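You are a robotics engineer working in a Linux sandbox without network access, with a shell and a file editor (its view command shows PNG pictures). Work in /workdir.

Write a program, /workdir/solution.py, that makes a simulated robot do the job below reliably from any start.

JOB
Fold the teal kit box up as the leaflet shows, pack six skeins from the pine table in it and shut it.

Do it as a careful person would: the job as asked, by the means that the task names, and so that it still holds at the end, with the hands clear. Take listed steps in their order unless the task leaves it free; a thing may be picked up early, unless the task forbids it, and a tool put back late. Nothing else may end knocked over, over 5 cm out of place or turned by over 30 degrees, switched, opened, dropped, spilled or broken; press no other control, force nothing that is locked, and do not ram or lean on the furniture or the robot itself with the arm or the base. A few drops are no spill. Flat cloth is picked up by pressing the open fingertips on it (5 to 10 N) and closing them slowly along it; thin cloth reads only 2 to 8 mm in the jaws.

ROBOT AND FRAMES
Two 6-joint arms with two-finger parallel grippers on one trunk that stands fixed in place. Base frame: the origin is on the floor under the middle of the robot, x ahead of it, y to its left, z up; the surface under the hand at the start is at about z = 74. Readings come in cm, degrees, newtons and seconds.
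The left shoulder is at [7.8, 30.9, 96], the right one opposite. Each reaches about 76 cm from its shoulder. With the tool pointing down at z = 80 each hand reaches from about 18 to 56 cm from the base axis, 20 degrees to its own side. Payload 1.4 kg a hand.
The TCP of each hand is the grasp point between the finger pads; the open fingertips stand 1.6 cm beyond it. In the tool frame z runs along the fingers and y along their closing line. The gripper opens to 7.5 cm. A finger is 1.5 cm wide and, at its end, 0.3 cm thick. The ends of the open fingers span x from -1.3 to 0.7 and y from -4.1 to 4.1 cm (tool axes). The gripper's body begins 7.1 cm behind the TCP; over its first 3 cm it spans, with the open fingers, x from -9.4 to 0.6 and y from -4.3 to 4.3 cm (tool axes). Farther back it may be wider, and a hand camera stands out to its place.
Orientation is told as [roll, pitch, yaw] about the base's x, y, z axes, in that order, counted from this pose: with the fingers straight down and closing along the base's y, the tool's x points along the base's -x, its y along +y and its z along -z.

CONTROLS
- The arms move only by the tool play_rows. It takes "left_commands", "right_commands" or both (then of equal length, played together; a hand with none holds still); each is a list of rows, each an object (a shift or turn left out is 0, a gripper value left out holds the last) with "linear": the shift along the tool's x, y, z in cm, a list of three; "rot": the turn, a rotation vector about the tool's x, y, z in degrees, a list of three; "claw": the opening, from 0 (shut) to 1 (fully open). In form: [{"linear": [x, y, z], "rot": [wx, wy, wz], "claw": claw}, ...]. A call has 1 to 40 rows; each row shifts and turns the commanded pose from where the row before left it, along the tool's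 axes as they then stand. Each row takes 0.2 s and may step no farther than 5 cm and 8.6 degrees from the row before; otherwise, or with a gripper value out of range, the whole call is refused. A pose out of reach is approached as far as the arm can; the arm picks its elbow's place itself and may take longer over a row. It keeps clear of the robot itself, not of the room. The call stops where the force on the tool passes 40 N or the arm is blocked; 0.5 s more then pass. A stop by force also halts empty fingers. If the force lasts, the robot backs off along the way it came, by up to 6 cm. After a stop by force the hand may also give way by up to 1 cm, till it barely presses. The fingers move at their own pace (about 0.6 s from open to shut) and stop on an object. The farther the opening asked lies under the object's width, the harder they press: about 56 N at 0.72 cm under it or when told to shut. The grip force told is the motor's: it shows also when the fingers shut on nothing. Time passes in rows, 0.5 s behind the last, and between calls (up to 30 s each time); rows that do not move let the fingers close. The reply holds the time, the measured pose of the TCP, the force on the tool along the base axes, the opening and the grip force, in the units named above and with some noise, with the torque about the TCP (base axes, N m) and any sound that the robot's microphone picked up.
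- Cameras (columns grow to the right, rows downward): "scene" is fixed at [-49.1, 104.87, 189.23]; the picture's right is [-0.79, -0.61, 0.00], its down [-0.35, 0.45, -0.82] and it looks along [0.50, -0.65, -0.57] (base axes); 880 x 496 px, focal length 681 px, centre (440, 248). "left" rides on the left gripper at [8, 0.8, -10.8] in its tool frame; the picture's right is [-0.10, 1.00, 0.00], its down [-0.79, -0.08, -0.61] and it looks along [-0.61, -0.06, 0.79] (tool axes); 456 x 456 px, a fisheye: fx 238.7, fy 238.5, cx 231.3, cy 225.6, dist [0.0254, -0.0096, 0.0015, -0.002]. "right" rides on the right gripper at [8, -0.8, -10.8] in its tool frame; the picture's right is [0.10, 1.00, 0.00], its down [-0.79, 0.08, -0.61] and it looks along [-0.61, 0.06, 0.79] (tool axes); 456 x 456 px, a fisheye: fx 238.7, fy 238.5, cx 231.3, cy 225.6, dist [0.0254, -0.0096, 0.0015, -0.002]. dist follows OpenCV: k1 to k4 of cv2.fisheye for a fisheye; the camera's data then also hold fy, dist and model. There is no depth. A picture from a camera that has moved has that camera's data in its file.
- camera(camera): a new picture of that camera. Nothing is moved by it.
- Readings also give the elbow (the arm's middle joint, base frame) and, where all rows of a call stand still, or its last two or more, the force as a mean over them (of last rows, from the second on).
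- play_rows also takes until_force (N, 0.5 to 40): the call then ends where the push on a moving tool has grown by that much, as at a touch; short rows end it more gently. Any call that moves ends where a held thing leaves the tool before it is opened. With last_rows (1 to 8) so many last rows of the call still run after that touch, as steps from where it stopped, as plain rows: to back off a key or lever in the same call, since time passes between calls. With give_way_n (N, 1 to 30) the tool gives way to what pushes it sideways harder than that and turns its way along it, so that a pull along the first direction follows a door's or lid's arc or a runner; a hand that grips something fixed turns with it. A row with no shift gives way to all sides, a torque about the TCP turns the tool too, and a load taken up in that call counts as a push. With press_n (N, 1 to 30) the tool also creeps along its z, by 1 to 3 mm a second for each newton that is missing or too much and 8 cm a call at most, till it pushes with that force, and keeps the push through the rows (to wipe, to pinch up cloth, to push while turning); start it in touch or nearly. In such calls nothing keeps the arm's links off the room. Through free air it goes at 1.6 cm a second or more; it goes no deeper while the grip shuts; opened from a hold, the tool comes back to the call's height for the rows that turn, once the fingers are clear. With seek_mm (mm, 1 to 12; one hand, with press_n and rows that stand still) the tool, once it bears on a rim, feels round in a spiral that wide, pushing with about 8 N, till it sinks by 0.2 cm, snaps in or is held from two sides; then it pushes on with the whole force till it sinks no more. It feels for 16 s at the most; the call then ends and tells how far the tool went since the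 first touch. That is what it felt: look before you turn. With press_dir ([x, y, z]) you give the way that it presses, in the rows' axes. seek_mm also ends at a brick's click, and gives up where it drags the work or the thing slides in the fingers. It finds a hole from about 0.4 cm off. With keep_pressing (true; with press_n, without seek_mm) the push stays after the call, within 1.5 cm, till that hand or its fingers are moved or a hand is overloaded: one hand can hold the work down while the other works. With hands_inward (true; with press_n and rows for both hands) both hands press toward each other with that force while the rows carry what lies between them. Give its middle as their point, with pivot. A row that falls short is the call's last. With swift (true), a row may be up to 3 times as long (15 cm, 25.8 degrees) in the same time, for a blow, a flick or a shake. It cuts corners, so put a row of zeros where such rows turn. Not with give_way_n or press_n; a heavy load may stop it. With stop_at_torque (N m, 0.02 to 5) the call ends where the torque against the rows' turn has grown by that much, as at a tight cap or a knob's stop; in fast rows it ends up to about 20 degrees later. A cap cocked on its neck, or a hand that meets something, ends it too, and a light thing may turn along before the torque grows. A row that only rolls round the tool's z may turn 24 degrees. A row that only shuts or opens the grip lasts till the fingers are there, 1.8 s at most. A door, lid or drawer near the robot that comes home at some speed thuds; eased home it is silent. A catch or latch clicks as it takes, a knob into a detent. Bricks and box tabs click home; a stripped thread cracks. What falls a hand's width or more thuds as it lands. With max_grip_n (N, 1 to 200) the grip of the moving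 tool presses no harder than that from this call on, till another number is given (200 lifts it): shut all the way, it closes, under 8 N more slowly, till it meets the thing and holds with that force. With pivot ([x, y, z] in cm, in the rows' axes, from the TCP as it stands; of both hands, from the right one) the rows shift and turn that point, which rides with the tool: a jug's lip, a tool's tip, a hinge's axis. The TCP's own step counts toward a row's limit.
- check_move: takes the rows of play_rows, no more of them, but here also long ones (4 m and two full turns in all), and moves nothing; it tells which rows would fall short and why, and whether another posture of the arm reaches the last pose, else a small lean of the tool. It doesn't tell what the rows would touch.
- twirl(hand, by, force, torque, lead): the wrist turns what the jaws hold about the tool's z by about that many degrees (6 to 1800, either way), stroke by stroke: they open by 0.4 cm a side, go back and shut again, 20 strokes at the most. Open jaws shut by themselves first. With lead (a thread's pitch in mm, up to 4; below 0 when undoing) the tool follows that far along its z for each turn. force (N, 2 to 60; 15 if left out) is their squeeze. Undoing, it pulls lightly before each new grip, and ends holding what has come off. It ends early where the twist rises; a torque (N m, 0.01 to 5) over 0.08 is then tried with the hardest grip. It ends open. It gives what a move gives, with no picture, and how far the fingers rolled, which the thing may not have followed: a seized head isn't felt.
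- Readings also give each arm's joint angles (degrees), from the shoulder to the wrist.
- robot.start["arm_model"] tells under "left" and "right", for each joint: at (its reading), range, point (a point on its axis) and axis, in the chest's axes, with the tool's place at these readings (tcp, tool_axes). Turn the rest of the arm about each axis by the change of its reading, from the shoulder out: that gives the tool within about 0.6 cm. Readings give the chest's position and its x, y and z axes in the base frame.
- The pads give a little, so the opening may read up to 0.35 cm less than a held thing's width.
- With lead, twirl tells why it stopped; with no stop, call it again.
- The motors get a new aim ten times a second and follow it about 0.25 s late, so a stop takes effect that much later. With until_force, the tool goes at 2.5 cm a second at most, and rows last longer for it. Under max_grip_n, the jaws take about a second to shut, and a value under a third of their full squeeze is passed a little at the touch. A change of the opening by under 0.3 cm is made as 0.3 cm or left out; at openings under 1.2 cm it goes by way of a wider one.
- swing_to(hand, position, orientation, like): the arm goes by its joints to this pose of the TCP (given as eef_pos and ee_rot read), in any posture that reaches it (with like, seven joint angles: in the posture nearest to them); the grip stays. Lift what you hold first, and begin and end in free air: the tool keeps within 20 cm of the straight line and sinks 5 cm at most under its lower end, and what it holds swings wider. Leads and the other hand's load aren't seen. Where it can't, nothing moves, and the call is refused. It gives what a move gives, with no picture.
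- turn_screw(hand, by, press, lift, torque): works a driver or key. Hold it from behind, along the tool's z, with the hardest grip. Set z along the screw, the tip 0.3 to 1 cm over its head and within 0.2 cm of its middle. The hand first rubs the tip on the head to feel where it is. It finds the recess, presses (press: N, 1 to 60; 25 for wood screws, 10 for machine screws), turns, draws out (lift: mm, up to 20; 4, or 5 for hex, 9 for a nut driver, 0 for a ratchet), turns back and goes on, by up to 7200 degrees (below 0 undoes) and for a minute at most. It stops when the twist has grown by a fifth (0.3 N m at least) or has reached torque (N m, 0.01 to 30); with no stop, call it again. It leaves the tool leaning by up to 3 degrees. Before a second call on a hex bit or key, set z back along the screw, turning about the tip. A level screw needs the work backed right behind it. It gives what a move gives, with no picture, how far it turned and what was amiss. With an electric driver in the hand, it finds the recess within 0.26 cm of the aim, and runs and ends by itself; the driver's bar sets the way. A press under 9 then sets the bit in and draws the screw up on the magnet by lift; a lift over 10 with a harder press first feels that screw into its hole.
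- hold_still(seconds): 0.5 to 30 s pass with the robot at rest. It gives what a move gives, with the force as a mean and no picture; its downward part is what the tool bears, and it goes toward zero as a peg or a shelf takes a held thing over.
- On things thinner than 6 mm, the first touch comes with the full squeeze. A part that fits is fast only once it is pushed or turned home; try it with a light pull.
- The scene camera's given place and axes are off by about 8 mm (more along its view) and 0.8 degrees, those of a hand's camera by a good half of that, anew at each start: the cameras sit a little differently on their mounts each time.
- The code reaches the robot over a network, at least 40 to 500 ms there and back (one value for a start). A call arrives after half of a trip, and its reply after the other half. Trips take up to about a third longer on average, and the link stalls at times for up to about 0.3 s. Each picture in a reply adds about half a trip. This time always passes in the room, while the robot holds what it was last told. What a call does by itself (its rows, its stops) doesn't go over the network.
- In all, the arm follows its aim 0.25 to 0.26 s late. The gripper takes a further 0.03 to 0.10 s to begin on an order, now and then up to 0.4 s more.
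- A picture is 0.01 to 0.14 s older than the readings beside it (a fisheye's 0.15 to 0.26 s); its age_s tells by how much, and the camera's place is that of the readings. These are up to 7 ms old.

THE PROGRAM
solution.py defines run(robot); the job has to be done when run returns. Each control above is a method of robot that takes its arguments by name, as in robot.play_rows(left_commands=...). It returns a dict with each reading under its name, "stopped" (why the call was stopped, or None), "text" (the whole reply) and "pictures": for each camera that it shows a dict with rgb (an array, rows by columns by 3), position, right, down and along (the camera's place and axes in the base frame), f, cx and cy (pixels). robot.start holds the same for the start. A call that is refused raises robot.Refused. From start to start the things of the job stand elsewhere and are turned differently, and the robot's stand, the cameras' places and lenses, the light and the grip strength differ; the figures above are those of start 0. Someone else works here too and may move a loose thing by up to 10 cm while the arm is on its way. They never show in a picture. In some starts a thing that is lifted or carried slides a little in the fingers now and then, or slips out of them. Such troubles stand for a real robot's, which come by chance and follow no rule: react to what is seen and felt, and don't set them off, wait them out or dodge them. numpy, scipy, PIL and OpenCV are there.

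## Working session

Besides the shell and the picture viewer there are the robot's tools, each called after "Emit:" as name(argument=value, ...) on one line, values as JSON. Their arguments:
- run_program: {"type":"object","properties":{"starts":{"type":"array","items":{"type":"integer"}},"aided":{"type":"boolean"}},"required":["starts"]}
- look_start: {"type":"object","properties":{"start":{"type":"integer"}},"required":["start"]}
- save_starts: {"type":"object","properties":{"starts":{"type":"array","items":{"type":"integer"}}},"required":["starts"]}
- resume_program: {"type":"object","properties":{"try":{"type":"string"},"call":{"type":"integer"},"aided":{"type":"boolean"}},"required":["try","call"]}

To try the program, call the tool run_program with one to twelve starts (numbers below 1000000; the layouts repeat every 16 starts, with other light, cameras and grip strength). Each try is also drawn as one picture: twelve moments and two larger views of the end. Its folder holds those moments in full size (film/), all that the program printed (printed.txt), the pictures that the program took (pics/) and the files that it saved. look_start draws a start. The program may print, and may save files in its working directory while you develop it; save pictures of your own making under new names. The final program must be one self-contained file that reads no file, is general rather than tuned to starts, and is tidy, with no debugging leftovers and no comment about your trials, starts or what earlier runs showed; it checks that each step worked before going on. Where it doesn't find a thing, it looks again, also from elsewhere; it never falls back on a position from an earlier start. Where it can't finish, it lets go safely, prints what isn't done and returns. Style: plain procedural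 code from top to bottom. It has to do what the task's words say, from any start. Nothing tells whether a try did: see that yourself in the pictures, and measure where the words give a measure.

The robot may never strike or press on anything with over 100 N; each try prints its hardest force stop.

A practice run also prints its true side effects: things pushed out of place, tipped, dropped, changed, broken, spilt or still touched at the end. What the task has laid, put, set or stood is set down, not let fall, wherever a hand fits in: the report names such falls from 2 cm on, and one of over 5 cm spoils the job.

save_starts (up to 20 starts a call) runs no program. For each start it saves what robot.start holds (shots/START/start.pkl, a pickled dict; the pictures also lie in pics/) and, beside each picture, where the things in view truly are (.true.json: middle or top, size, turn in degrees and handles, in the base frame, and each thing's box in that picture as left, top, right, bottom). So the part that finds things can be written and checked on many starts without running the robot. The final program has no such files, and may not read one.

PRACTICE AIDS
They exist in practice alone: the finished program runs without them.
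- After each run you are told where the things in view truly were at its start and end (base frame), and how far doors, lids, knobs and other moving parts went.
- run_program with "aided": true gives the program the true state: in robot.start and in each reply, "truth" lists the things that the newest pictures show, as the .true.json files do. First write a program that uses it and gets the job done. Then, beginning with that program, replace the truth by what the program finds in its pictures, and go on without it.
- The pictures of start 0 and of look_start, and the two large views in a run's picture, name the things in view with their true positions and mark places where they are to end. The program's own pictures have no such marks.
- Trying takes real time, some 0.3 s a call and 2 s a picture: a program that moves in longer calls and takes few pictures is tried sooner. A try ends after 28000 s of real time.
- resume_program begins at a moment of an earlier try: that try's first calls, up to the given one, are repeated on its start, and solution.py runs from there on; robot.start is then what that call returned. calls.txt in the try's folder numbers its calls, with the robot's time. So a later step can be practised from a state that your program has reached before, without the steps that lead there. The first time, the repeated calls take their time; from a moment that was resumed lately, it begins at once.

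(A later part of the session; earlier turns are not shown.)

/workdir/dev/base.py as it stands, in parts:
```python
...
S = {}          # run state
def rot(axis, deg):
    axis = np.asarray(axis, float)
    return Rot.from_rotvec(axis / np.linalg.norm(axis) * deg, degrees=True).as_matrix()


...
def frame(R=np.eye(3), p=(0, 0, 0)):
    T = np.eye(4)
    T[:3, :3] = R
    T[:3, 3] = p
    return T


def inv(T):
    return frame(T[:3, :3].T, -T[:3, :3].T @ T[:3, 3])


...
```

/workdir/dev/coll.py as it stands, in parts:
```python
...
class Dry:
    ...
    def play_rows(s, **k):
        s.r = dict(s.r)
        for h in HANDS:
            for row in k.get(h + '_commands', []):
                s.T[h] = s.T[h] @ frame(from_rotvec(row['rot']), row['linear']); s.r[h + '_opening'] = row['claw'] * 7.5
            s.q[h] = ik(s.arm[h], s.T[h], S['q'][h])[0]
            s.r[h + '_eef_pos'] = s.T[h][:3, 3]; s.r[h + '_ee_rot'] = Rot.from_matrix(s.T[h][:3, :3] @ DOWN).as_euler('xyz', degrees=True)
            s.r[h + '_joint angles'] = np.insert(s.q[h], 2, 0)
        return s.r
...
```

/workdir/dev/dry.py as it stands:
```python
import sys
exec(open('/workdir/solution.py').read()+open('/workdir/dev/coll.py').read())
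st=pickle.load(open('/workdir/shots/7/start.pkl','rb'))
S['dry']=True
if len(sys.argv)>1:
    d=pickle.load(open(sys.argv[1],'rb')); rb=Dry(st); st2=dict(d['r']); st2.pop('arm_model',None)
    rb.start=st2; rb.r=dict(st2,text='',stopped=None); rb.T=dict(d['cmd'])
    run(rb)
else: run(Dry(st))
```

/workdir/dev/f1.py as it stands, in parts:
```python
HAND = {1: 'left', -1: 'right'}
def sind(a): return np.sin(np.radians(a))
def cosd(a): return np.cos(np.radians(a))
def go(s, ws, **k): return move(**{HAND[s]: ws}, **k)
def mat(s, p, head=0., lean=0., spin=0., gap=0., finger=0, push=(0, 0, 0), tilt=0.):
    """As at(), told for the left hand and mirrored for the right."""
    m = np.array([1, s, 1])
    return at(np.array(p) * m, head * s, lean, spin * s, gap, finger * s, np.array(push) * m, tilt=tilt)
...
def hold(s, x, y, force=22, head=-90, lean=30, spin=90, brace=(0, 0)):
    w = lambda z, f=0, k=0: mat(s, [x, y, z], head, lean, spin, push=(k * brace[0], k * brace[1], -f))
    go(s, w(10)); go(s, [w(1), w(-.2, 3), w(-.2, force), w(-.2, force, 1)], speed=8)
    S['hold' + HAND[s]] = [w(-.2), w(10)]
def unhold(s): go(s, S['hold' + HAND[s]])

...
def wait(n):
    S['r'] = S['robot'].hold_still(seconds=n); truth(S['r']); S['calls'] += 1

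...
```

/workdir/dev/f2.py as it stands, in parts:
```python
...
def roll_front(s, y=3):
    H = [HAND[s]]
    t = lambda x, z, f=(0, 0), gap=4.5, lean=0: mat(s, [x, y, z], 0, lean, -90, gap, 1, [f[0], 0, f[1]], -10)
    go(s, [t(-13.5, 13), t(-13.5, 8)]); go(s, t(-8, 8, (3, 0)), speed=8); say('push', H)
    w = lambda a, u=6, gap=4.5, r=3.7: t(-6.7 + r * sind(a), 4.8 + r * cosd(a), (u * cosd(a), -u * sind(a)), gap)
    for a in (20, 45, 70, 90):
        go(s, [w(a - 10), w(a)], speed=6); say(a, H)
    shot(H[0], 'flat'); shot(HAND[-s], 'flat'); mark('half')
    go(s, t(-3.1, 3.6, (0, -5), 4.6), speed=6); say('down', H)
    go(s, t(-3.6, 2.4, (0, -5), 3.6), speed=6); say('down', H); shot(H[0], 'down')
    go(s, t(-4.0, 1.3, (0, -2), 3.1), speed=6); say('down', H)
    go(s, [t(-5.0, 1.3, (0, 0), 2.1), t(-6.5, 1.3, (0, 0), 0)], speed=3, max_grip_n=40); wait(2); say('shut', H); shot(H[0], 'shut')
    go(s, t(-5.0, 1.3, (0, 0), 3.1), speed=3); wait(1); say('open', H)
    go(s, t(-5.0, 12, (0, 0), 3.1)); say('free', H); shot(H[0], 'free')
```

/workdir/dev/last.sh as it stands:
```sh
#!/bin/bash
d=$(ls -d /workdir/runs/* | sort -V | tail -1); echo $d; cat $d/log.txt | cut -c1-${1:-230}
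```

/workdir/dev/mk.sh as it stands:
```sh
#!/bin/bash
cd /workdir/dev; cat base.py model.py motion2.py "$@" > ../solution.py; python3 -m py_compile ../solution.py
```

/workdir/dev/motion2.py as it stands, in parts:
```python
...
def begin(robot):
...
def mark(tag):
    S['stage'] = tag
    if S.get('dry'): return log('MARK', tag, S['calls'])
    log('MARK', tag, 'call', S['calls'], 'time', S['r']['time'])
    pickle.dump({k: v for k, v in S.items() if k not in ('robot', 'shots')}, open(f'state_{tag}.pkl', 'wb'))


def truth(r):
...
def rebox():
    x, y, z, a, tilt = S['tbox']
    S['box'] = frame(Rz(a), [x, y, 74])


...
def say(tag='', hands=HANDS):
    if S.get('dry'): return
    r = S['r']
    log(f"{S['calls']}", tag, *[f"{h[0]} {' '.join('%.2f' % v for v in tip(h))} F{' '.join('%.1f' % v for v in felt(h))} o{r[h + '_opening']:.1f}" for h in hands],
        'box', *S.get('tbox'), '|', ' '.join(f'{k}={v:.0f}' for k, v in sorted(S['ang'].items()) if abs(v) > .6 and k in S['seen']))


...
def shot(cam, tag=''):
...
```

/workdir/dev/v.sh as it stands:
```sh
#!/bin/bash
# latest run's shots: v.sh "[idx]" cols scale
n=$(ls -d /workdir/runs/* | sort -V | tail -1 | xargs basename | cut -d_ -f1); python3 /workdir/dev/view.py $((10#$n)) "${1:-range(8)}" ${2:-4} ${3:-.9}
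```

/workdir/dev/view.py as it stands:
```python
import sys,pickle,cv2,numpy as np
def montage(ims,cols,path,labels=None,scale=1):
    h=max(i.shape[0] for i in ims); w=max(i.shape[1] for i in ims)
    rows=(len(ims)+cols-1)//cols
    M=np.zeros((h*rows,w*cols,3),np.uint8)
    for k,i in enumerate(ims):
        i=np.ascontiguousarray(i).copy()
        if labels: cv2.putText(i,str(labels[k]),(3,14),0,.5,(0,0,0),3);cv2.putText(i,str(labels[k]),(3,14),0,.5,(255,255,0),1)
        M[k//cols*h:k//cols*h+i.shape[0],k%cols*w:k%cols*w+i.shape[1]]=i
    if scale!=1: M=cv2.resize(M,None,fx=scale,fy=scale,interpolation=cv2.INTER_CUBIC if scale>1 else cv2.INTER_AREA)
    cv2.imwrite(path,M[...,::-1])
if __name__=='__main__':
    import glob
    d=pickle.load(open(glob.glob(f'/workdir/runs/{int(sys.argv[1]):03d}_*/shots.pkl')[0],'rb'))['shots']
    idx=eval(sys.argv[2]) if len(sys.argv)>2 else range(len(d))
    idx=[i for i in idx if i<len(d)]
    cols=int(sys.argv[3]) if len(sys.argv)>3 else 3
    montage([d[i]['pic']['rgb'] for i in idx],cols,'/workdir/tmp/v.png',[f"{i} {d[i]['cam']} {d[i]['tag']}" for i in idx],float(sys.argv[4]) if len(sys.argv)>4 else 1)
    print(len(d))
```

Emit:
resume_program(try="018_start7", call=44, aided=true)

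```text
start 7: the program ran to its end; ended at 158 s after 35 calls; force stops 0; side effects: kit box is still touched; picture: runs/022_start7/film.png
truly, at the start (base frame, cm): teal kit box middle [38.8, 3.0, 74.1], turned -88.0 degrees; skein middle [23.3, -20.6, 75.3], turned -82.0 degrees; teal kit box inside top [39.0, 3.0, 74.3], turned -88.0 degrees; skein middle [47.6, 26.2, 75.3], turned -132.0 degrees; skein middle [30.4, 23.2, 75.3], turned -168.0 degrees; skein middle [47.4, -24.0, 75.3], turned 50.0 degrees; skein middle [39.3, 24.1, 75.3], turned -139.0 degrees; skein middle [30.8, -19.7, 75.3], turned -31.0 degrees; teal kit box right front ear middle [29.7, -9.3, 74.1], turned to -0.0 degrees (shut 90.0, open 0.0); teal kit box right side middle [39.2, -9.0, 74.1], turned to 0.0 degrees (shut 90.0, open 0.0); teal kit box left side middle [38.5, 15.0, 74.1], turned to 0.0 degrees (shut 90.0, open 0.0); teal kit box left front ear middle [29.0, 14.7, 74.1], turned to -0.0 degrees (shut 90.0, open 0.0); teal kit box front wall middle [29.5, 2.7, 74.1], turned to -0.0 degrees (shut 90.0, open 0.0); teal kit box wall top middle [26.8, 2.7, 74.1], turned to -0.0 degrees (shut 90.0, open 0.0); teal kit box inner wall middle [24.2, 2.6, 74.1], turned to -0.0 degrees (shut 90.0, open 0.0); teal kit box right back ear middle [48.4, -8.7, 74.1], turned to 0.0 degrees (shut 90.0, open 0.0)
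truly, at the end (base frame, cm): teal kit box middle [38.9, 2.9, 74.1], turned -88.0 degrees; skein middle [23.3, -20.6, 75.3], turned -82.0 degrees; teal kit box inside top [39.1, 2.9, 74.3], turned -88.0 degrees; skein middle [47.6, 26.2, 75.3], turned -132.0 degrees; skein middle [30.4, 23.2, 75.3], turned -168.0 degrees; skein middle [47.4, -24.0, 75.3], turned 50.0 degrees; skein middle [39.3, 24.1, 75.3], turned -138.0 degrees; skein middle [30.8, -19.7, 75.3], turned -31.0 degrees; teal kit box left side middle [38.6, 13.0, 76.5], turned to 79.1 degrees (shut 90.0, open 0.0); teal kit box back wall middle [48.2, 3.2, 74.2], turned to 0.1 degrees (shut 90.0, open 0.0); teal kit box left back ear middle [47.8, 13.4, 76.4], turned to -1.3 degrees (shut 90.0, open 0.0); teal kit box left front ear middle [31.7, 9.9, 77.0], turned to 81.5 degrees (shut 90.0, open 0.0); teal kit box right front ear middle [32.2, -4.7, 77.0], turned to 81.8 degrees (shut 90.0, open 0.0); teal kit box front wall middle [29.7, 2.5, 74.2], turned to 0.8 degrees (shut 90.0, open 0.0); teal kit box wall top middle [27.0, 2.4, 74.2], turned to -0.4 degrees (shut 90.0, open 0.0); teal kit box right side middle [39.3, -7.2, 76.5], turned to 78.2 degrees (shut 90.0, open 0.0)
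truly, parts that move: teal kit box right front ear turns from 90 (shut) to 0 (open) degrees: -0 at the start, -0 to 86.9 on the way, 81.8 at the end; teal kit box right side turns from 90 (shut) to 0 (open) degrees: 0 at the start, 0 to 79.5 on the way, 78.2 at the end; teal kit box left side turns from 90 (shut) to 0 (open) degrees: 0 at the start, 0 to 79.2 on the way, 79.1 at the end; teal kit box left front ear turns from 90 (shut) to 0 (open) degrees: -0 at the start, -0 to 81.6 on the way, 81.5 at the end; teal kit box front wall turns from 90 (shut) to 0 (open) degrees: -0 at the start, -0 to 10.3 on the way, 0.8 at the end; teal kit box wall top turns from 90 (shut) to 0 (open) degrees: -0 at the start, -0.4 to 11.5 on the way, -0.4 at the end; teal kit box inner wall turns from 90 (shut) to 0 (open) degrees: -0 at the start, -0.3 to 10.6 on the way, -0.3 at the end; teal kit box right back ear turns from 90 (shut) to 0 (open) degrees: 0 at the start, 0 to 0 on the way, 0 at the end
```

```bash
cd /workdir; dev/last.sh; dev/v.sh
```

```text
/workdir/runs/022_start7
resumed /workdir/runs/018_start7/state_ears.pkl
51 edge r -16.71 -3.20 -0.02 F8.3 0.4 -3.4 o7.5 box 38.9 2.9 74.1 2.0 0 | bearL=-1 fearL=82 fearR=82 sideL=79
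52 12 r -16.47 -3.23 1.44 F8.5 0.6 0.4 o7.5 box 38.9 2.9 74.1 2.0 0 | bearL=-1 fearL=82 fearR=82 front=4 inner=3 rim=4 sideL=79
53 25 r -15.70 -3.29 3.72 F8.4 0.6 -0.2 o7.5 box 38.9 2.9 74.1 2.0 0 | bearL=-1 fearL=82 fearR=82 front=10 inner=11 rim=12 sideL=79
54 40 r -9.94 -2.07 6.10 F0.1 -0.3 1.3 o6.0 box 39.0 2.9 74.1 2.0 0 | bearL=-1 fearL=82 fearR=82 front=1 sideL=79
55 55 r -9.14 -2.71 7.40 F-0.4 -0.1 0.7 o4.0 box 39.0 2.9 74.1 2.0 0 | bearL=-1 fearL=82 fearR=82 front=1 sideL=79
56 70 r -8.02 -2.97 8.36 F-0.0 -0.0 -0.6 o3.1 box 39.0 2.9 74.1 2.0 0 | bearL=-1 fearL=82 fearR=82 front=1 sideL=79 sideR=80
57 90 r -5.94 -3.34 8.33 F-0.2 -0.1 0.5 o2.9 box 39.0 2.9 74.1 2.0 0 | bearL=-1 fearL=82 fearR=82 front=1 sideL=79 sideR=80
60 free r -13.14 -2.94 13.02 F-0.1 -0.2 0.8 o2.9 box 39.0 2.9 74.1 2.0 0 | bearL=-1 fearL=82 fearR=82 front=1 sideL=79
MARK front call 60 time 138.6
62 push r -6.23 -2.48 8.35 F-0.1 -0.4 1.0 o4.5 box 39.0 2.9 74.1 2.0 0 | bearL=-1 fearL=82 fearR=82 front=1 sideL=79
63 20 r -1.98 -2.44 8.64 F-0.4 -0.3 1.3 o4.5 box 39.0 2.9 74.1 2.0 0 | bearL=-1 fearL=82 fearR=82 front=1 sideL=79 sideR=80
64 45 r -1.67 -2.87 7.17 F-0.2 -0.0 0.0 o4.5 box 39.0 2.9 74.1 2.0 0 | bearL=-1 fearL=82 fearR=82 front=1 sideL=79 sideR=80
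65 70 r -2.52 -3.31 4.95 F-0.6 -0.2 0.2 o4.5 box 39.0 2.9 74.1 2.0 0 | bearL=-1 fearL=82 fearR=82 front=1 sideL=79 sideR=80
66 90 r -4.05 -3.98 3.08 F-0.3 0.1 -0.4 o4.5 box 39.0 2.9 74.1 2.0 0 | bearL=-1 fearR=82 front=1 sideL=79 sideR=80
MARK half call 68 time 145.7
69 down r -4.09 -3.93 2.10 F-0.3 0.2 0.2 o4.5 box 39.0 2.9 74.1 2.0 0 | bearL=-1 fearR=82 front=1 sideL=79 sideR=80
70 down r -4.72 -3.76 0.81 F0.2 0.1 -0.5 o3.8 box 39.0 2.9 74.1 2.0 0 | bearL=-1 fearR=82 front=1 sideL=79 sideR=80
72 down r -4.68 -3.31 0.37 F-0.0 -0.3 1.2 o3.1 box 39.0 2.9 74.1 2.0 0 | bearL=-1 fearR=82 front=1 sideL=79 sideR=80
74 shut r -6.82 -3.13 0.89 F-0.2 -0.3 2.5 o0.2 box 38.9 2.9 74.1 2.0 0 | bearL=-1 fearR=87 front=1 sideL=79 sideR=78
77 open r -5.26 -3.17 0.96 F-0.2 -0.0 1.5 o3.1 box 38.9 2.9 74.1 2.0 0 | bearL=-1 fearR=82 front=1 sideL=79 sideR=78
78 free r -5.17 -2.94 11.94 F-0.5 -0.4 2.0 o3.1 box 38.9 2.9 74.1 2.0 0 | bearL=-1 fearL=82 fearR=82 front=1 sideL=79 sideR=78
MARK rolled call 79 time 157.6
7
```

```bash
cd /workdir/dev
cat >> f2.py <<'E'

def grip(s, gap, force=200):
    S['r'] = S['robot'].play_rows(**{HAND[s] + '_commands': [{'claw': gap / 7.5}]}, max_grip_n=force); truth(S['r']); S['calls'] += 1
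    S['aim'][HAND[s]] = dict(S['aim'][HAND[s]], gap=gap)

def turned(w, axis, deg, about, push=None):
    B = S['box']; R = rot(axis, deg); c = np.array(about, float)
    return dict(w, T=B @ frame(R, c - R @ c) @ inv(B) @ w['T'], push=w['push'] if push is None else B[:3, :3] @ np.array(push, float))

def tip_forward(s, top=48):
    H = [HAND[s]]
    w = lambda z, gap: mat(s, [-1, 9.85, z], 0, 0, 0, gap, tilt=18)
    go(s, [w(10, 4), w(1.8, 4)]); grip(s, 0); say('pinch', H)
    p = w(1.8, 0)
    for a in np.linspace(0, top, 4)[1:]:
        go(s, [turned(p, [0, 1, 0], -b, [-6.9, 0, 0], [0, 0, -min(b / 3, 6)]) for b in (a - 8, a)], speed=8); say(a, H)
    wait(5); say('top', H); shot(HAND[-s]); shot('scene')
    go(s, [turned(p, [0, 1, 0], -b, [-6.9, 0, 0]) for b in np.linspace(top, 0, 6)], speed=8); say('back', H)
    grip(s, 4); go(s, w(10, 4)); say('free', H); shot(HAND[-s])

def push_front(s, y=3):
    H = [HAND[s]]
    t = lambda x, z, f=(0, 0), lean=8, gap=3: mat(s, [x, y, z], 0, lean, -90, gap, -1, [f[0], 0, f[1]], np.interp(z, [2, 6], [0, -10]))
    def w(a, n, u=3, r=9.6):
        return t(-6.9 - r * cosd(a), r * sind(a) - 2, (n * cosd(a) + u * sind(a), u * cosd(a) - n * sind(a)))
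    go(s, [t(-16.6, 7), t(-16.6, 2.3)])
    for a, n, u in ((30, 3, 1), (45, 3, 2.5), (60, 2, 2.5), (75, 1, 2.5), (90, 0, 3)):
        go(s, [w(a - 7, n, u), w(a, n, u)], speed=8); say(a, H)
    wait(4); shot(H[0], 'up')
    go(s, [w(75, 0, 0), t(-13, 8), t(-12, 13)]); say('free', H)
E
cat > e8.py <<'E'

def run(robot):
    begin(robot)
    go(-1, mat(-1, [-6, 14, 12], 0, 0, -70, 7.5)); unhold(1); shot('right')
    tip_forward(1); rebox(); mark('tipped')
    hold(1, 3.5, 3.5, 22, -90, 35, 75, (-3, 0))
    push_front(-1, 3); mark('front'); roll_front(-1, 3); mark('rolled')
E
./mk.sh f1.py f2.py e8.py; python3 dry.py ../runs/018_start7/state_ears.pkl
```

```text
resumed /workdir/runs/018_start7/state_ears.pklTraceback (most recent call last):
  File "/workdir/dev/dry.py", line 8, in <module>
    run(rb)
    ~~~^^^^
  File "<string>", line 468, in run
  File "<string>", line 446, in tip_forward
  File "<string>", line 436, in grip
  File "<string>", line 513, in play_rows
KeyError: 'rot'
```

```bash
cd /workdir/dev; sed -i "s/from_rotvec(row\['rot'\]), row\['linear'\]/from_rotvec(row.get('rot', [0, 0, 0])), row.get('linear', [0, 0, 0])/" coll.py; python3 dry.py ../runs/018_start7/state_ears.pkl
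```

```text
resumed /workdir/runs/018_start7/state_ears.pkl
TIGHT 52 platl 1.6 cam
TIGHT 56 platl 1.6 cam
MARK tipped 59
TIGHT 62 platr 2.9 body
TIGHT 63 platr 3.8 body
MARK front 70
TIGHT 71 platr 3.2 finger
MARK half 78
MARK rolled 89
```

```bash
cd /workdir/dev; sed -i 's/\[-1, 9.85, z\], 0, 0, 0, gap, tilt=18/[1, 9.85, z], 0, 0, 0, gap, tilt=20/; s/top=48/top=45/; s/t(-16.6, 7), t(-16.6, 2.3)/t(-16.4, 6, lean=4), t(-16.4, 2.3, lean=4)/' f2.py; ./mk.sh f1.py f2.py e8.py; python3 dry.py ../runs/018_start7/state_ears.pkl
```

```text
resumed /workdir/runs/018_start7/state_ears.pkl
TIGHT 52 platl 4.0 cam
TIGHT 56 platl 4.0 cam
MARK tipped 59
TIGHT 62 platr 3.8 body
TIGHT 63 platr 3.8 body
MARK front 70
TIGHT 71 platr 3.2 finger
MARK half 78
MARK rolled 89
```

Emit:
resume_program(try="018_start7", call=44, aided=true)

```text
start 7: the program ran to its end; ended at 176 s after 45 calls; force stops 0; side effects: kit box is still touched; picture: runs/023_start7/film.png
truly, at the start (base frame, cm): teal kit box middle [38.8, 3.0, 74.1], turned -88.0 degrees; skein middle [23.3, -20.6, 75.3], turned -82.0 degrees; teal kit box inside top [39.0, 3.0, 74.3], turned -88.0 degrees; skein middle [47.6, 26.2, 75.3], turned -132.0 degrees; skein middle [30.4, 23.2, 75.3], turned -168.0 degrees; skein middle [47.4, -24.0, 75.3], turned 50.0 degrees; skein middle [39.3, 24.1, 75.3], turned -139.0 degrees; skein middle [30.8, -19.7, 75.3], turned -31.0 degrees; teal kit box right front ear middle [29.7, -9.3, 74.1], turned to -0.0 degrees (shut 90.0, open 0.0); teal kit box right side middle [39.2, -9.0, 74.1], turned to 0.0 degrees (shut 90.0, open 0.0); teal kit box left side middle [38.5, 15.0, 74.1], turned to 0.0 degrees (shut 90.0, open 0.0); teal kit box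 left front ear middle [29.0, 14.7, 74.1], turned to -0.0 degrees (shut 90.0, open 0.0); teal kit box front wall middle [29.5, 2.7, 74.1], turned to -0.0 degrees (shut 90.0, open 0.0); teal kit box wall top middle [26.8, 2.7, 74.1], turned to -0.0 degrees (shut 90.0, open 0.0); teal kit box inner wall middle [24.2, 2.6, 74.1], turned to -0.0 degrees (shut 90.0, open 0.0); teal kit box right back ear middle [48.4, -8.7, 74.1], turned to 0.0 degrees (shut 90.0, open 0.0)
truly, at the end (base frame, cm): teal kit box middle [38.7, 3.1, 74.1], turned -89.0 degrees; skein middle [23.3, -20.6, 75.3], turned -82.0 degrees; teal kit box inside top [38.8, 3.1, 74.3], turned -89.0 degrees; skein middle [47.6, 26.2, 75.3], turned -132.0 degrees; skein middle [30.4, 23.2, 75.3], turned -168.0 degrees; skein middle [47.4, -24.0, 75.3], turned 50.0 degrees; skein middle [39.3, 24.1, 75.3], turned -138.0 degrees; skein middle [30.8, -19.7, 75.3], turned -31.0 degrees; teal kit box left side middle [38.5, 13.2, 76.5], turned to 77.6 degrees (shut 90.0, open 0.0); teal kit box back wall middle [48.0, 3.2, 74.1], turned to 0.0 degrees (shut 90.0, open 0.0); teal kit box left back ear middle [47.8, 13.4, 76.4], turned to -1.3 degrees (shut 90.0, open 0.0); teal kit box left front ear middle [31.6, 10.3, 77.1], turned to 81.6 degrees (shut 90.0, open 0.0); teal kit box inner wall middle [25.8, 2.9, 79.0], turned to 1.1 degrees (shut 90.0, open 0.0); teal kit box right front ear middle [31.8, -4.4, 77.1], turned to 81.8 degrees (shut 90.0, open 0.0); teal kit box wall top middle [27.8, 2.9, 77.3], turned to 1.0 degrees (shut 90.0, open 0.0); teal kit box front wall middle [29.9, 3.0, 75.6], turned to 38.6 degrees (shut 90.0, open 0.0)
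truly, parts that move: teal kit box right front ear turns from 90 (shut) to 0 (open) degrees: -0 at the start, -0 to 90.9 on the way, 81.8 at the end; teal kit box right side turns from 90 (shut) to 0 (open) degrees: 0 at the start, 0 to 79.5 on the way, 77 at the end; teal kit box left side turns from 90 (shut) to 0 (open) degrees: 0 at the start, 0 to 90.3 on the way, 77.6 at the end; teal kit box left front ear turns from 90 (shut) to 0 (open) degrees: -0 at the start, -0 to 90.9 on the way, 81.6 at the end; teal kit box front wall turns from 90 (shut) to 0 (open) degrees: -0 at the start, -0 to 90.5 on the way, 38.6 at the end; teal kit box wall top turns from 90 (shut) to 0 (open) degrees: -0 at the start, -0 to 7.4 on the way, 1 at the end; teal kit box inner wall turns from 90 (shut) to 0 (open) degrees: -0 at the start, -0 to 6.4 on the way, 1.1 at the end; teal kit box right back ear turns from 90 (shut) to 0 (open) degrees: 0 at the start, -1.2 to 0 on the way, -1.2 at the end
```

```bash
cd /workdir; dev/last.sh; dev/v.sh "[1,3,4,5,6,7,8,9]"
```

```text
/workdir/runs/023_start7
resumed /workdir/runs/018_start7/state_ears.pkl
49 pinch l 0.90 9.92 1.78 F-0.1 -0.0 -0.2 o0.2 box 38.8 3.2 74.1 1.0 0 | bearL=-1 fearL=82 fearR=82 sideL=90 sideR=79
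50 15.0 l -0.04 9.98 3.54 F0.2 -0.1 -6.6 o0.2 box 38.1 3.3 75.7 2.0 13 | back=-1 bearL=-1 bearR=-1 fearL=81 fearR=82 front=13 sideL=90 sideR=79
51 30.0 l -1.23 9.99 5.38 F0.7 -0.0 -8.3 o0.2 box 37.4 3.3 77.4 2.0 28 | back=-1 bearL=-1 bearR=-1 fearL=82 fearR=81 front=28 sideL=89 sideR=79
52 45.0 l -2.89 9.90 6.90 F1.4 -0.1 -7.1 o0.2 box 36.4 3.2 78.9 2.0 43 | back=-1 bearL=-1 bearR=-1 fearL=86 fearR=81 front=43 sideL=90 sideR=79
53 top l -2.89 9.89 6.88 F1.4 -0.1 -7.1 o0.2 box 36.4 3.2 78.9 2.0 43 | back=-1 bearL=-1 bearR=-1 fearL=86 fearR=81 front=43 sideL=90 sideR=79
56 back l 0.97 9.99 1.86 F-0.1 -0.2 0.0 o0.2 box 38.7 3.1 74.2 1.0 0 | bearL=-1 fearL=82 fearR=81 front=20 rim=1 sideL=89 sideR=79
58 free l 1.16 10.11 9.78 F-0.4 -0.4 -0.5 o4.0 box 38.7 3.1 74.2 1.0 0 | bearL=-1 fearL=82 fearR=81 front=20 rim=1 sideL=79 sideR=79
MARK tipped call 59 time 137.0
63 30 r -16.05 -3.10 2.49 F4.5 0.0 -1.3 o3.1 box 38.7 3.1 74.1 1.0 0 | bearL=-1 fearL=82 fearR=81 front=19 inner=2 rim=1 sideL=79
64 45 r -13.25 -2.73 4.74 F3.3 0.1 -1.4 o3.1 box 38.7 3.1 74.1 1.0 0 | bearL=-1 fearL=82 fearR=81 front=41 inner=5 rim=6 sideL=79
65 60 r -10.85 -2.68 6.23 F1.5 -0.3 1.3 o3.1 box 38.7 3.1 74.1 1.0 0 | bearL=-1 fearL=82 fearR=81 front=55 inner=6 rim=7 sideL=79
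66 75 r -8.81 -2.77 7.14 F1.4 -0.4 0.9 o3.1 box 38.7 3.1 74.1 1.0 0 | bearL=-1 fearL=84 fearR=84 front=70 inner=5 rim=7 sideL=78
67 90 r -6.24 -2.88 7.59 F1.9 -0.1 0.8 o3.1 box 38.7 3.1 74.1 1.0 0 | bearL=-1 fearL=90 fearR=90 front=90 inner=5 rim=6 sideL=78
70 free r -12.16 -2.94 12.87 F-0.2 -0.4 1.5 o3.1 box 38.7 3.1 74.1 1.0 0 | bearL=-1 fearL=82 fearR=82 front=50 inner=1 rim=1 sideL=78
MARK front call 70 time 156.2
72 push r -6.00 -2.21 8.51 F0.3 -0.3 0.1 o4.5 box 38.7 3.1 74.1 1.0 0 | bearL=-1 fearL=82 fearR=82 front=47 inner=1 rim=1 sideL=78
73 20 r -1.94 -2.48 8.83 F0.0 -0.0 0.5 o4.5 box 38.7 3.1 74.1 1.0 0 | bearL=-1 fearL=82 fearR=82 front=47 inner=1 rim=1 sideL=78
74 45 r -1.56 -2.84 7.12 F-0.2 0.1 -0.5 o4.5 box 38.7 3.1 74.1 1.0 0 | bearL=-1 fearR=82 front=47 inner=1 rim=1 sideL=78 sideR=78
75 70 r -2.42 -3.08 5.11 F0.1 0.0 -2.0 o4.5 box 38.7 3.1 74.1 1.0 0 | bearL=-1 fearR=82 front=47 inner=1 rim=1 sideL=78 sideR=78
76 90 r -4.05 -4.02 3.00 F-0.4 0.1 0.2 o4.5 box 38.7 3.1 74.1 1.0 0 | bearL=-1 fearR=82 front=47 inner=1 rim=1 sideL=78 sideR=78
MARK half call 78 time 163.3
79 down r -4.13 -3.92 2.16 F-0.0 0.2 -0.2 o4.5 box 38.7 3.1 74.1 1.0 0 | bearL=-1 fearL=82 fearR=82 front=47 inner=1 rim=1 sideL=78 sideR=78
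80 down r -4.62 -3.85 1.36 F0.4 0.3 -1.8 o3.7 box 38.7 3.1 74.1 1.0 0 | bearL=-1 fearL=82 fearR=82 front=40 inner=1 rim=1 sideL=78 sideR=78
82 down r -4.55 -3.46 0.83 F0.1 -0.0 0.2 o3.1 box 38.7 3.1 74.1 1.0 0 | bearL=-1 fearL=82 fearR=83 front=39 inner=1 rim=1 sideL=78 sideR=78
84 shut r -6.76 -3.25 0.97 F-0.2 -0.0 2.1 o0.2 box 38.7 3.1 74.1 1.0 0 | bearL=-1 fearL=82 fearR=90 front=39 inner=1 rim=1 sideL=78 sideR=77
87 open r -4.79 -3.14 1.07 F-0.9 0.0 1.8 o3.1 box 38.7 3.1 74.1 1.0 0 | bearL=-1 fearR=82 front=35 inner=1 rim=1 sideL=78 sideR=77
88 free r -5.17 -2.93 11.84 F-0.2 0.0 0.1 o3.1 box 38.7 3.1 74.1 1.0 0 | bearL=-1 fearL=82 fearR=82 front=39 inner=1 rim=1 sideL=78
MARK rolled call 89 time 175.8
10
```

```bash
cd /workdir/dev
python3 - <<'E'
s=open('f2.py').read()
s=s.replace("""go(s, [t(-13.5, 13), t(-13.5, 8)]); go(s, t(-8, 8, (3, 0)), speed=8); say('push', H)""","""go(s, [t(-14.3, 11, gap=0), t(-14.3, 5.5, gap=0)])
    go(s, [t(-12, 6.6, (1.5, 0), 0), t(-9.5, 7.8, (2, 0), 2), t(-7, 8.2, (2, 0), 4.5)], speed=8); say('push', H)""")
s=s.replace("w = lambda a, u=6,","w = lambda a, u=4.5,").replace("(0, -5)","(0, -4)")
open('f2.py','w').write(s)
E
cat > e8.py <<'E'

def run(robot):
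    begin(robot)
    roll_front(-1, 3); mark('rolled')
E
./mk.sh f1.py f2.py e8.py; python3 dry.py ../runs/023_start7/state_front.pkl
```

```text
resumed /workdir/runs/023_start7/state_front.pkl
MARK half 78
MARK rolled 89
```

Emit:
resume_program(try="023_start7", call=70, aided=true)

```text
start 7: the program ran to its end; ended at 176 s after 19 calls; force stops 0; side effects: kit box is still touched; picture: runs/024_start7/film.png
truly, at the start (base frame, cm): teal kit box middle [38.8, 3.0, 74.1], turned -88.0 degrees; skein middle [23.3, -20.6, 75.3], turned -82.0 degrees; teal kit box inside top [39.0, 3.0, 74.3], turned -88.0 degrees; skein middle [47.6, 26.2, 75.3], turned -132.0 degrees; skein middle [30.4, 23.2, 75.3], turned -168.0 degrees; skein middle [47.4, -24.0, 75.3], turned 50.0 degrees; skein middle [39.3, 24.1, 75.3], turned -139.0 degrees; skein middle [30.8, -19.7, 75.3], turned -31.0 degrees; teal kit box right front ear middle [29.7, -9.3, 74.1], turned to -0.0 degrees (shut 90.0, open 0.0); teal kit box right side middle [39.2, -9.0, 74.1], turned to 0.0 degrees (shut 90.0, open 0.0); teal kit box left side middle [38.5, 15.0, 74.1], turned to 0.0 degrees (shut 90.0, open 0.0); teal kit box left front ear middle [29.0, 14.7, 74.1], turned to -0.0 degrees (shut 90.0, open 0.0); teal kit box front wall middle [29.5, 2.7, 74.1], turned to -0.0 degrees (shut 90.0, open 0.0); teal kit box wall top middle [26.8, 2.7, 74.1], turned to -0.0 degrees (shut 90.0, open 0.0); teal kit box inner wall middle [24.2, 2.6, 74.1], turned to -0.0 degrees (shut 90.0, open 0.0); teal kit box right back ear middle [48.4, -8.7, 74.1], turned to 0.0 degrees (shut 90.0, open 0.0)
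truly, at the end (base frame, cm): teal kit box middle [38.7, 3.1, 74.1], turned -89.0 degrees; skein middle [23.3, -20.6, 75.3], turned -82.0 degrees; teal kit box inside top [38.9, 3.1, 74.3], turned -89.0 degrees; skein middle [47.6, 26.2, 75.3], turned -132.0 degrees; skein middle [30.4, 23.2, 75.3], turned -168.0 degrees; skein middle [47.4, -24.0, 75.3], turned 50.0 degrees; skein middle [39.3, 24.1, 75.3], turned -138.0 degrees; skein middle [30.8, -19.7, 75.3], turned -31.0 degrees; teal kit box left side middle [38.6, 13.3, 76.5], turned to 77.5 degrees (shut 90.0, open 0.0); teal kit box back wall middle [48.0, 3.2, 74.2], turned to 0.0 degrees (shut 90.0, open 0.0); teal kit box inner wall middle [29.3, 2.9, 81.1], turned to 1.3 degrees (shut 90.0, open 0.0); teal kit box left back ear middle [47.8, 13.5, 76.4], turned to -1.3 degrees (shut 90.0, open 0.0); teal kit box wall top middle [29.2, 2.9, 78.4], turned to 34.6 degrees (shut 90.0, open 0.0); teal kit box left front ear middle [31.6, 10.3, 77.1], turned to 81.6 degrees (shut 90.0, open 0.0); teal kit box right front ear middle [31.9, -4.4, 77.1], turned to 81.8 degrees (shut 90.0, open 0.0); teal kit box front wall middle [30.5, 3.0, 76.1], turned to 56.2 degrees (shut 90.0, open 0.0)
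truly, parts that move: teal kit box right front ear turns from 90 (shut) to 0 (open) degrees: -0 at the start, -0 to 136 on the way, 81.8 at the end; teal kit box right side turns from 90 (shut) to 0 (open) degrees: 0 at the start, 0 to 79.5 on the way, 77.3 at the end; teal kit box left side turns from 90 (shut) to 0 (open) degrees: 0 at the start, 0 to 90.3 on the way, 77.5 at the end; teal kit box left front ear turns from 90 (shut) to 0 (open) degrees: -0 at the start, -0 to 135.2 on the way, 81.6 at the end; teal kit box front wall turns from 90 (shut) to 0 (open) degrees: -0 at the start, -0 to 98.4 on the way, 56.2 at the end; teal kit box wall top turns from 90 (shut) to 0 (open) degrees: -0 at the start, -0.7 to 63.1 on the way, 34.6 at the end; teal kit box inner wall turns from 90 (shut) to 0 (open) degrees: -0 at the start, -0.5 to 14.1 on the way, 1.3 at the end; teal kit box right back ear turns from 90 (shut) to 0 (open) degrees: 0 at the start, -1.2 to 0 on the way, -1.2 at the end
```

```bash
cd /workdir; dev/last.sh; dev/v.sh "range(5)" 5 .75
```

```text
/workdir/runs/024_start7
resumed /workdir/runs/023_start7/state_front.pkl
72 push r -6.77 -3.02 8.40 F2.2 0.3 -0.7 o4.5 box 38.7 3.1 74.1 1.0 0 | bearL=-1 fearL=90 fearR=90 front=90 inner=4 rim=5 sideL=76
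73 20 r -5.09 -3.15 8.09 F3.3 0.2 -0.9 o4.5 box 38.7 3.1 74.1 1.0 0 | bearL=-1 fearL=113 fearR=114 front=95 inner=9 rim=12 sideL=76
74 45 r -4.13 -3.15 7.56 F3.8 0.5 -4.7 o4.5 box 38.7 3.1 74.1 1.0 0 | bearL=-1 fearL=126 fearR=130 front=98 inner=12 rim=21 sideL=74
75 70 r -3.17 -3.12 6.21 F2.2 0.5 -5.4 o4.5 box 38.7 3.1 74.1 1.0 0 | bearL=-1 fearL=124 fearR=130 front=98 inner=13 rim=47 sideL=72
76 90 r -3.16 -3.07 5.84 F1.7 0.7 -9.4 o4.5 box 38.7 3.1 74.1 1.0 0 | bearL=-1 fearL=126 fearR=131 front=98 inner=13 rim=51 sideL=73
MARK half call 78 time 163.5
79 down r -3.11 -3.01 5.65 F3.0 1.6 -13.7 o4.5 box 38.7 3.1 74.1 1.0 0 | bearL=-1 fearL=128 fearR=130 front=98 inner=14 rim=53 sideL=74 sideR=74
80 down r -3.19 -2.99 5.47 F3.4 2.4 -18.4 o3.7 box 38.7 3.1 74.1 1.0 0 | bearL=-1 fearL=130 fearR=131 front=98 inner=14 rim=55 sideL=75 sideR=74
82 down r -3.20 -2.92 5.36 F4.3 3.4 -21.6 o3.1 box 38.7 3.1 74.1 1.0 0 | bearL=-1 fearL=132 fearR=132 front=98 inner=14 rim=57 sideL=76 sideR=75
84 shut r -3.42 -2.71 5.34 F0.0 3.7 -16.4 o0.0 box 38.7 3.1 74.1 1.0 0 | bearL=-1 fearL=134 fearR=134 front=97 inner=12 rim=61 sideL=77 sideR=77
87 open r -3.24 -2.69 5.29 F2.6 3.2 -16.7 o3.1 box 38.7 3.1 74.1 1.0 0 | bearL=-1 fearL=135 fearR=136 front=97 inner=12 rim=63 sideL=78 sideR=78
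88 free r -4.99 -2.88 11.90 F-0.3 -0.1 0.9 o3.1 box 38.7 3.1 74.1 1.0 0 | bearL=-1 fearL=82 fearR=82 front=56 inner=1 rim=35 sideL=78 sideR=77
MARK rolled call 89 time 176.1
5
```

View /workdir/tmp/v.png

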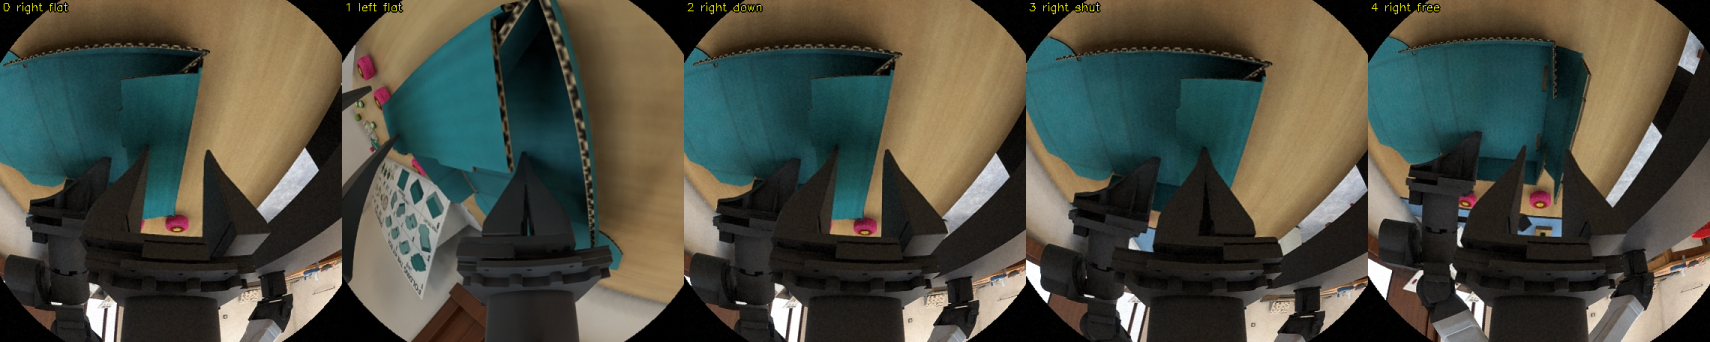

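```bash
cd /workdir/dev
cat >> f2.py <<'E'

def crease_rim(s, y=2, top=118):
    H = [HAND[s]]
    def w(front, way, gap=0., f=(0, 0), r=3.2):
        return mat(s, [-6.9 - 4.7 * cosd(front) - r * cosd(way), y, .13 + 4.7 * sind(front) + r * sind(way)], 0, 90 - way, -90, gap, 0, [f[0], 0, f[1]])
    t = lambda x, z: mat(s, [x, y, z], 0, 0, -90, 7.5, -1)
    go(s, [t(-14.3, 12), t(-14.3, 6.2)]); go(s, [t(-13, 6.2), w(65, 85, 3)], speed=6); grip(s, 0); say('pinch', H)
    go(s, [w(55, 90, 0, (0, -3)), w(35, 95, 0, (0, -5))], speed=8); say('', H)
    go(s, [w(8, 100, 0, (0, -6)), w(5, top, 0, (0, -6))], speed=8); say('', H); wait(5); shot(HAND[-s])
    go(s, [w(25, top), w(55, 115)], speed=8); say('', H)
    grip(s, 3); go(s, w(55, 115, 3, r=8)); say('free', H); shot(HAND[-s])

def roll_front(s, y=3):
    H = [HAND[s]]
    t = lambda x, z, f=(0, 0), gap=4.5, lean=0: mat(s, [x, y, z], 0, lean, -90, gap, 1, [f[0], 0, f[1]], -10)
    def w(front, way, u, gap=4.5, r=3.9):
        return t(-6.9 - 4.7 * cosd(front) - r * cosd(way) - .3 * sind(way), .13 + 4.7 * sind(front) + r * sind(way) - .1 * cosd(way), (u * sind(way), u * cosd(way)), gap)
    go(s, [t(-12, 11, gap=2), t(-12, 7, gap=2)])
    for a in ((55, 115, 1), (70, 138, 2), (82, 160, 3), (86, 180, 3.5)):
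        go(s, w(*a), speed=6); say(a, H)
    shot(H[0], 'flat'); shot(HAND[-s], 'flat'); mark('half')
    go(s, t(-3.1, 3.6, (0, -4), 4.3), speed=6); say('down', H)
    go(s, t(-3.6, 2.4, (0, -4), 3.5), speed=6); say('down', H); shot(H[0], 'down')
    go(s, t(-4.0, 1.3, (0, -2), 3.1), speed=6); say('down', H)
    go(s, [t(-5.0, 1.3, (0, 0), 2.1), t(-6.3, 1.3, (0, 0), .7)], speed=3); grip(s, 0); wait(2); say('shut', H); shot(H[0], 'shut')
    go(s, t(-5.0, 1.3, (0, 0), 3.1), speed=3); wait(1); say('open', H)
    go(s, t(-5.0, 12, (0, 0), 3.1)); say('free', H); shot(H[0], 'free')
E
cat > e8.py <<'E'

def run(robot):
    begin(robot)
    unhold(1); go(1, mat(1, [2, 16, 10], -90, 35, 40))
    crease_rim(-1); rebox(); mark('creased')
    go(-1, mat(-1, [-11, 3, 12], 0, 0, -90, 2, 1, tilt=-10))
    hold(1, 3.5, 3.5, 15, -90, 35, 75)
    roll_front(-1, 3); mark('rolled')
E
./mk.sh f1.py f2.py e8.py; python3 dry.py ../runs/023_start7/state_front.pkl
```

```text
resumed /workdir/runs/023_start7/state_front.pkl
TIGHT 80 hands 3.4 finger/j5
UNREACHABLE 82 right [-7.23, -2.0, 9.06] [47.0, 64.0, 42.0, 88.0, 72.0, -47.0] 2.12
TIGHT 82 hands 1.5 finger/finger
MARK creased 83
MARK half 93
MARK rolled 105
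```

```bash
cd /workdir/dev; python3 - <<'E'
s=open('f2.py').read()
s=s.replace("grip(s, 3); go(s, w(55, 115, 3, r=8))","grip(s, 4); go(s, [w(55, 110, 4, r=5), mat(s, [-9, y, 11], 0, 0, -90, 4)])")
open('f2.py','w').write(s)
E
sed -i 's/\[2, 16, 10\], -90, 35, 40/[2, 20, 10], -90, 35, 40/' e8.py; ./mk.sh f1.py f2.py e8.py; python3 dry.py ../runs/023_start7/state_front.pkl
```

```text
resumed /workdir/runs/023_start7/state_front.pkl
MARK creased 83
MARK half 93
MARK rolled 105
```

Emit:
resume_program(try="023_start7", call=70, aided=true)

```text
start 7: the program ran to its end; ended at 202 s after 35 calls; force stops 0; side effects: kit box is still touched; picture: runs/025_start7/film.png
truly, at the start (base frame, cm): teal kit box middle [38.8, 3.0, 74.1], turned -88.0 degrees; skein middle [23.3, -20.6, 75.3], turned -82.0 degrees; teal kit box inside top [39.0, 3.0, 74.3], turned -88.0 degrees; skein middle [47.6, 26.2, 75.3], turned -132.0 degrees; skein middle [30.4, 23.2, 75.3], turned -168.0 degrees; skein middle [47.4, -24.0, 75.3], turned 50.0 degrees; skein middle [39.3, 24.1, 75.3], turned -139.0 degrees; skein middle [30.8, -19.7, 75.3], turned -31.0 degrees; teal kit box right front ear middle [29.7, -9.3, 74.1], turned to -0.0 degrees (shut 90.0, open 0.0); teal kit box right side middle [39.2, -9.0, 74.1], turned to 0.0 degrees (shut 90.0, open 0.0); teal kit box left side middle [38.5, 15.0, 74.1], turned to 0.0 degrees (shut 90.0, open 0.0); teal kit box left front ear middle [29.0, 14.7, 74.1], turned to -0.0 degrees (shut 90.0, open 0.0); teal kit box front wall middle [29.5, 2.7, 74.1], turned to -0.0 degrees (shut 90.0, open 0.0); teal kit box wall top middle [26.8, 2.7, 74.1], turned to -0.0 degrees (shut 90.0, open 0.0); teal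 kit box inner wall middle [24.2, 2.6, 74.1], turned to -0.0 degrees (shut 90.0, open 0.0); teal kit box right back ear middle [48.4, -8.7, 74.1], turned to 0.0 degrees (shut 90.0, open 0.0)
truly, at the end (base frame, cm): teal kit box middle [40.6, 3.5, 74.1], turned -89.0 degrees; skein middle [23.3, -20.6, 75.3], turned -82.0 degrees; teal kit box inside top [40.8, 3.5, 74.3], turned -89.0 degrees; skein middle [47.6, 26.2, 75.3], turned -132.0 degrees; skein middle [30.4, 23.2, 75.3], turned -168.0 degrees; skein middle [47.4, -24.0, 75.3], turned 50.0 degrees; skein middle [39.3, 24.1, 75.3], turned -138.0 degrees; skein middle [30.8, -19.7, 75.3], turned -31.0 degrees; teal kit box left side middle [40.4, 13.6, 76.5], turned to 77.6 degrees (shut 90.0, open 0.0); teal kit box back wall middle [49.9, 3.6, 74.2], turned to 0.0 degrees (shut 90.0, open 0.0); teal kit box left back ear middle [49.7, 13.8, 76.4], turned to -1.3 degrees (shut 90.0, open 0.0); teal kit box left front ear middle [33.5, 10.7, 77.1], turned to 81.2 degrees (shut 90.0, open 0.0); teal kit box inner wall middle [28.5, 3.3, 78.5], turned to 61.0 degrees (shut 90.0, open 0.0); teal kit box right front ear middle [33.7, -4.0, 77.1], turned to 81.8 degrees (shut 90.0, open 0.0); teal kit box wall top middle [29.0, 3.3, 76.1], turned to 1.5 degrees (shut 90.0, open 0.0); teal kit box front wall middle [31.5, 3.3, 75.1], turned to 22.6 degrees (shut 90.0, open 0.0)
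truly, parts that move: teal kit box right front ear turns from 90 (shut) to 0 (open) degrees: -0 at the start, -0 to 89.8 on the way, 81.8 at the end; teal kit box right side turns from 90 (shut) to 0 (open) degrees: 0 at the start, 0 to 77.5 on the way, 77.3 at the end; teal kit box left side turns from 90 (shut) to 0 (open) degrees: 0 at the start, 0 to 77.6 on the way, 77.6 at the end; teal kit box left front ear turns from 90 (shut) to 0 (open) degrees: -0 at the start, -0 to 81.6 on the way, 81.2 at the end; teal kit box front wall turns from 90 (shut) to 0 (open) degrees: -0 at the start, -0 to 50.7 on the way, 22.6 at the end; teal kit box wall top turns from 90 (shut) to 0 (open) degrees: -0 at the start, -0 to 13.8 on the way, 1.5 at the end; teal kit box inner wall turns from 90 (shut) to 0 (open) degrees: -0 at the start, -0 to 106.6 on the way, 61 at the end; teal kit box right back ear turns from 90 (shut) to 0 (open) degrees: 0 at the start, 0 to 0 on the way, 0 at the end
```

```bash
cd /workdir; dev/last.sh; dev/v.sh "[0,1,2,3,4,5,6]" 4 .75
```

```text
/workdir/runs/025_start7
resumed /workdir/runs/023_start7/state_front.pkl
75 pinch r -8.59 -2.13 7.95 F-1.1 0.2 -2.1 o0.2 box 41.2 3.2 74.2 1.0 0 | bearL=-1 fearL=81 fearR=81 front=50 inner=16 rim=12 sideL=78 sideR=78
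76  r -9.47 -2.19 6.05 F-1.4 0.7 -5.4 o0.2 box 41.1 3.2 74.2 1.0 0 | bearL=-1 fearL=81 fearR=81 front=24 inner=52 rim=14 sideL=78 sideR=78
77  r -8.84 -2.23 3.36 F-1.8 1.0 -5.5 o0.2 box 41.0 3.2 75.0 1.0 7 | bearL=-1 fearL=81 fearR=81 front=7 inner=105 rim=8 sideL=78 sideR=78
80  r -8.17 -2.16 6.53 F0.3 0.4 1.0 o0.2 box 40.5 3.5 74.2 1.0 1 | bearL=-1 fearL=81 fearR=81 front=31 inner=78 rim=4 sideL=78 sideR=78
82 free r -9.06 -2.08 10.94 F-0.0 0.1 0.1 o4.0 box 40.6 3.5 74.2 1.0 0 | bearL=-1 fearL=81 fearR=81 front=25 inner=61 rim=1 sideL=78 sideR=78
MARK creased call 83 time 176.9
88 (55, 115, 1) r -7.66 -2.71 7.61 F0.4 -0.1 -1.0 o4.5 box 40.6 3.5 74.1 1.0 0 | bearL=-1 fearL=81 fearR=81 front=23 inner=61 rim=2 sideL=78
89 (70, 138, 2) r -5.17 -3.05 7.01 F-0.2 -0.1 0.4 o4.5 box 40.6 3.5 74.1 1.0 0 | bearL=-1 fearL=81 fearR=81 front=23 inner=61 rim=2 sideL=78
90 (82, 160, 3) r -3.69 -3.28 5.65 F0.0 0.2 -0.8 o4.5 box 40.6 3.5 74.1 1.0 0 | bearL=-1 fearR=81 front=23 inner=61 rim=2 sideL=78 sideR=78
91 (86, 180, 3.5) r -3.78 -3.28 4.12 F-0.2 -0.1 -1.1 o4.5 box 40.6 3.5 74.1 1.0 0 | bearL=-1 fearR=81 front=23 inner=61 rim=2 sideL=78 sideR=78
MARK half call 93 time 188.4
94 down r -3.78 -3.35 2.63 F0.1 -0.1 -1.5 o4.2 box 40.6 3.5 74.1 1.0 0 | bearL=-1 fearR=81 front=23 inner=61 rim=2 sideL=78 sideR=78
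95 down r -4.73 -3.65 1.17 F0.5 0.1 -1.2 o3.5 box 40.6 3.5 74.1 1.0 0 | bearL=-1 fearR=81 front=23 inner=61 rim=2 sideL=78 sideR=78
97 down r -4.67 -3.21 0.72 F0.3 -0.2 -0.5 o3.1 box 40.6 3.5 74.1 1.0 0 | bearL=-1 fearR=82 front=23 inner=61 rim=2 sideL=78 sideR=78
100 shut r -6.37 -3.01 1.10 F0.0 0.1 0.5 o0.2 box 40.6 3.5 74.1 1.0 0 | bearL=-1 fearR=90 front=23 inner=61 rim=2 sideL=78 sideR=77
103 open r -5.09 -3.07 1.11 F-0.1 -0.0 0.8 o3.1 box 40.6 3.5 74.1 1.0 0 | bearL=-1 fearR=82 front=23 inner=61 rim=2 sideL=78 sideR=77
104 free r -4.98 -2.96 11.81 F-0.3 -0.2 1.4 o3.1 box 40.6 3.5 74.1 1.0 0 | bearL=-1 fearL=81 fearR=82 front=23 inner=61 rim=2 sideL=78
MARK rolled call 105 time 201.5
7
```

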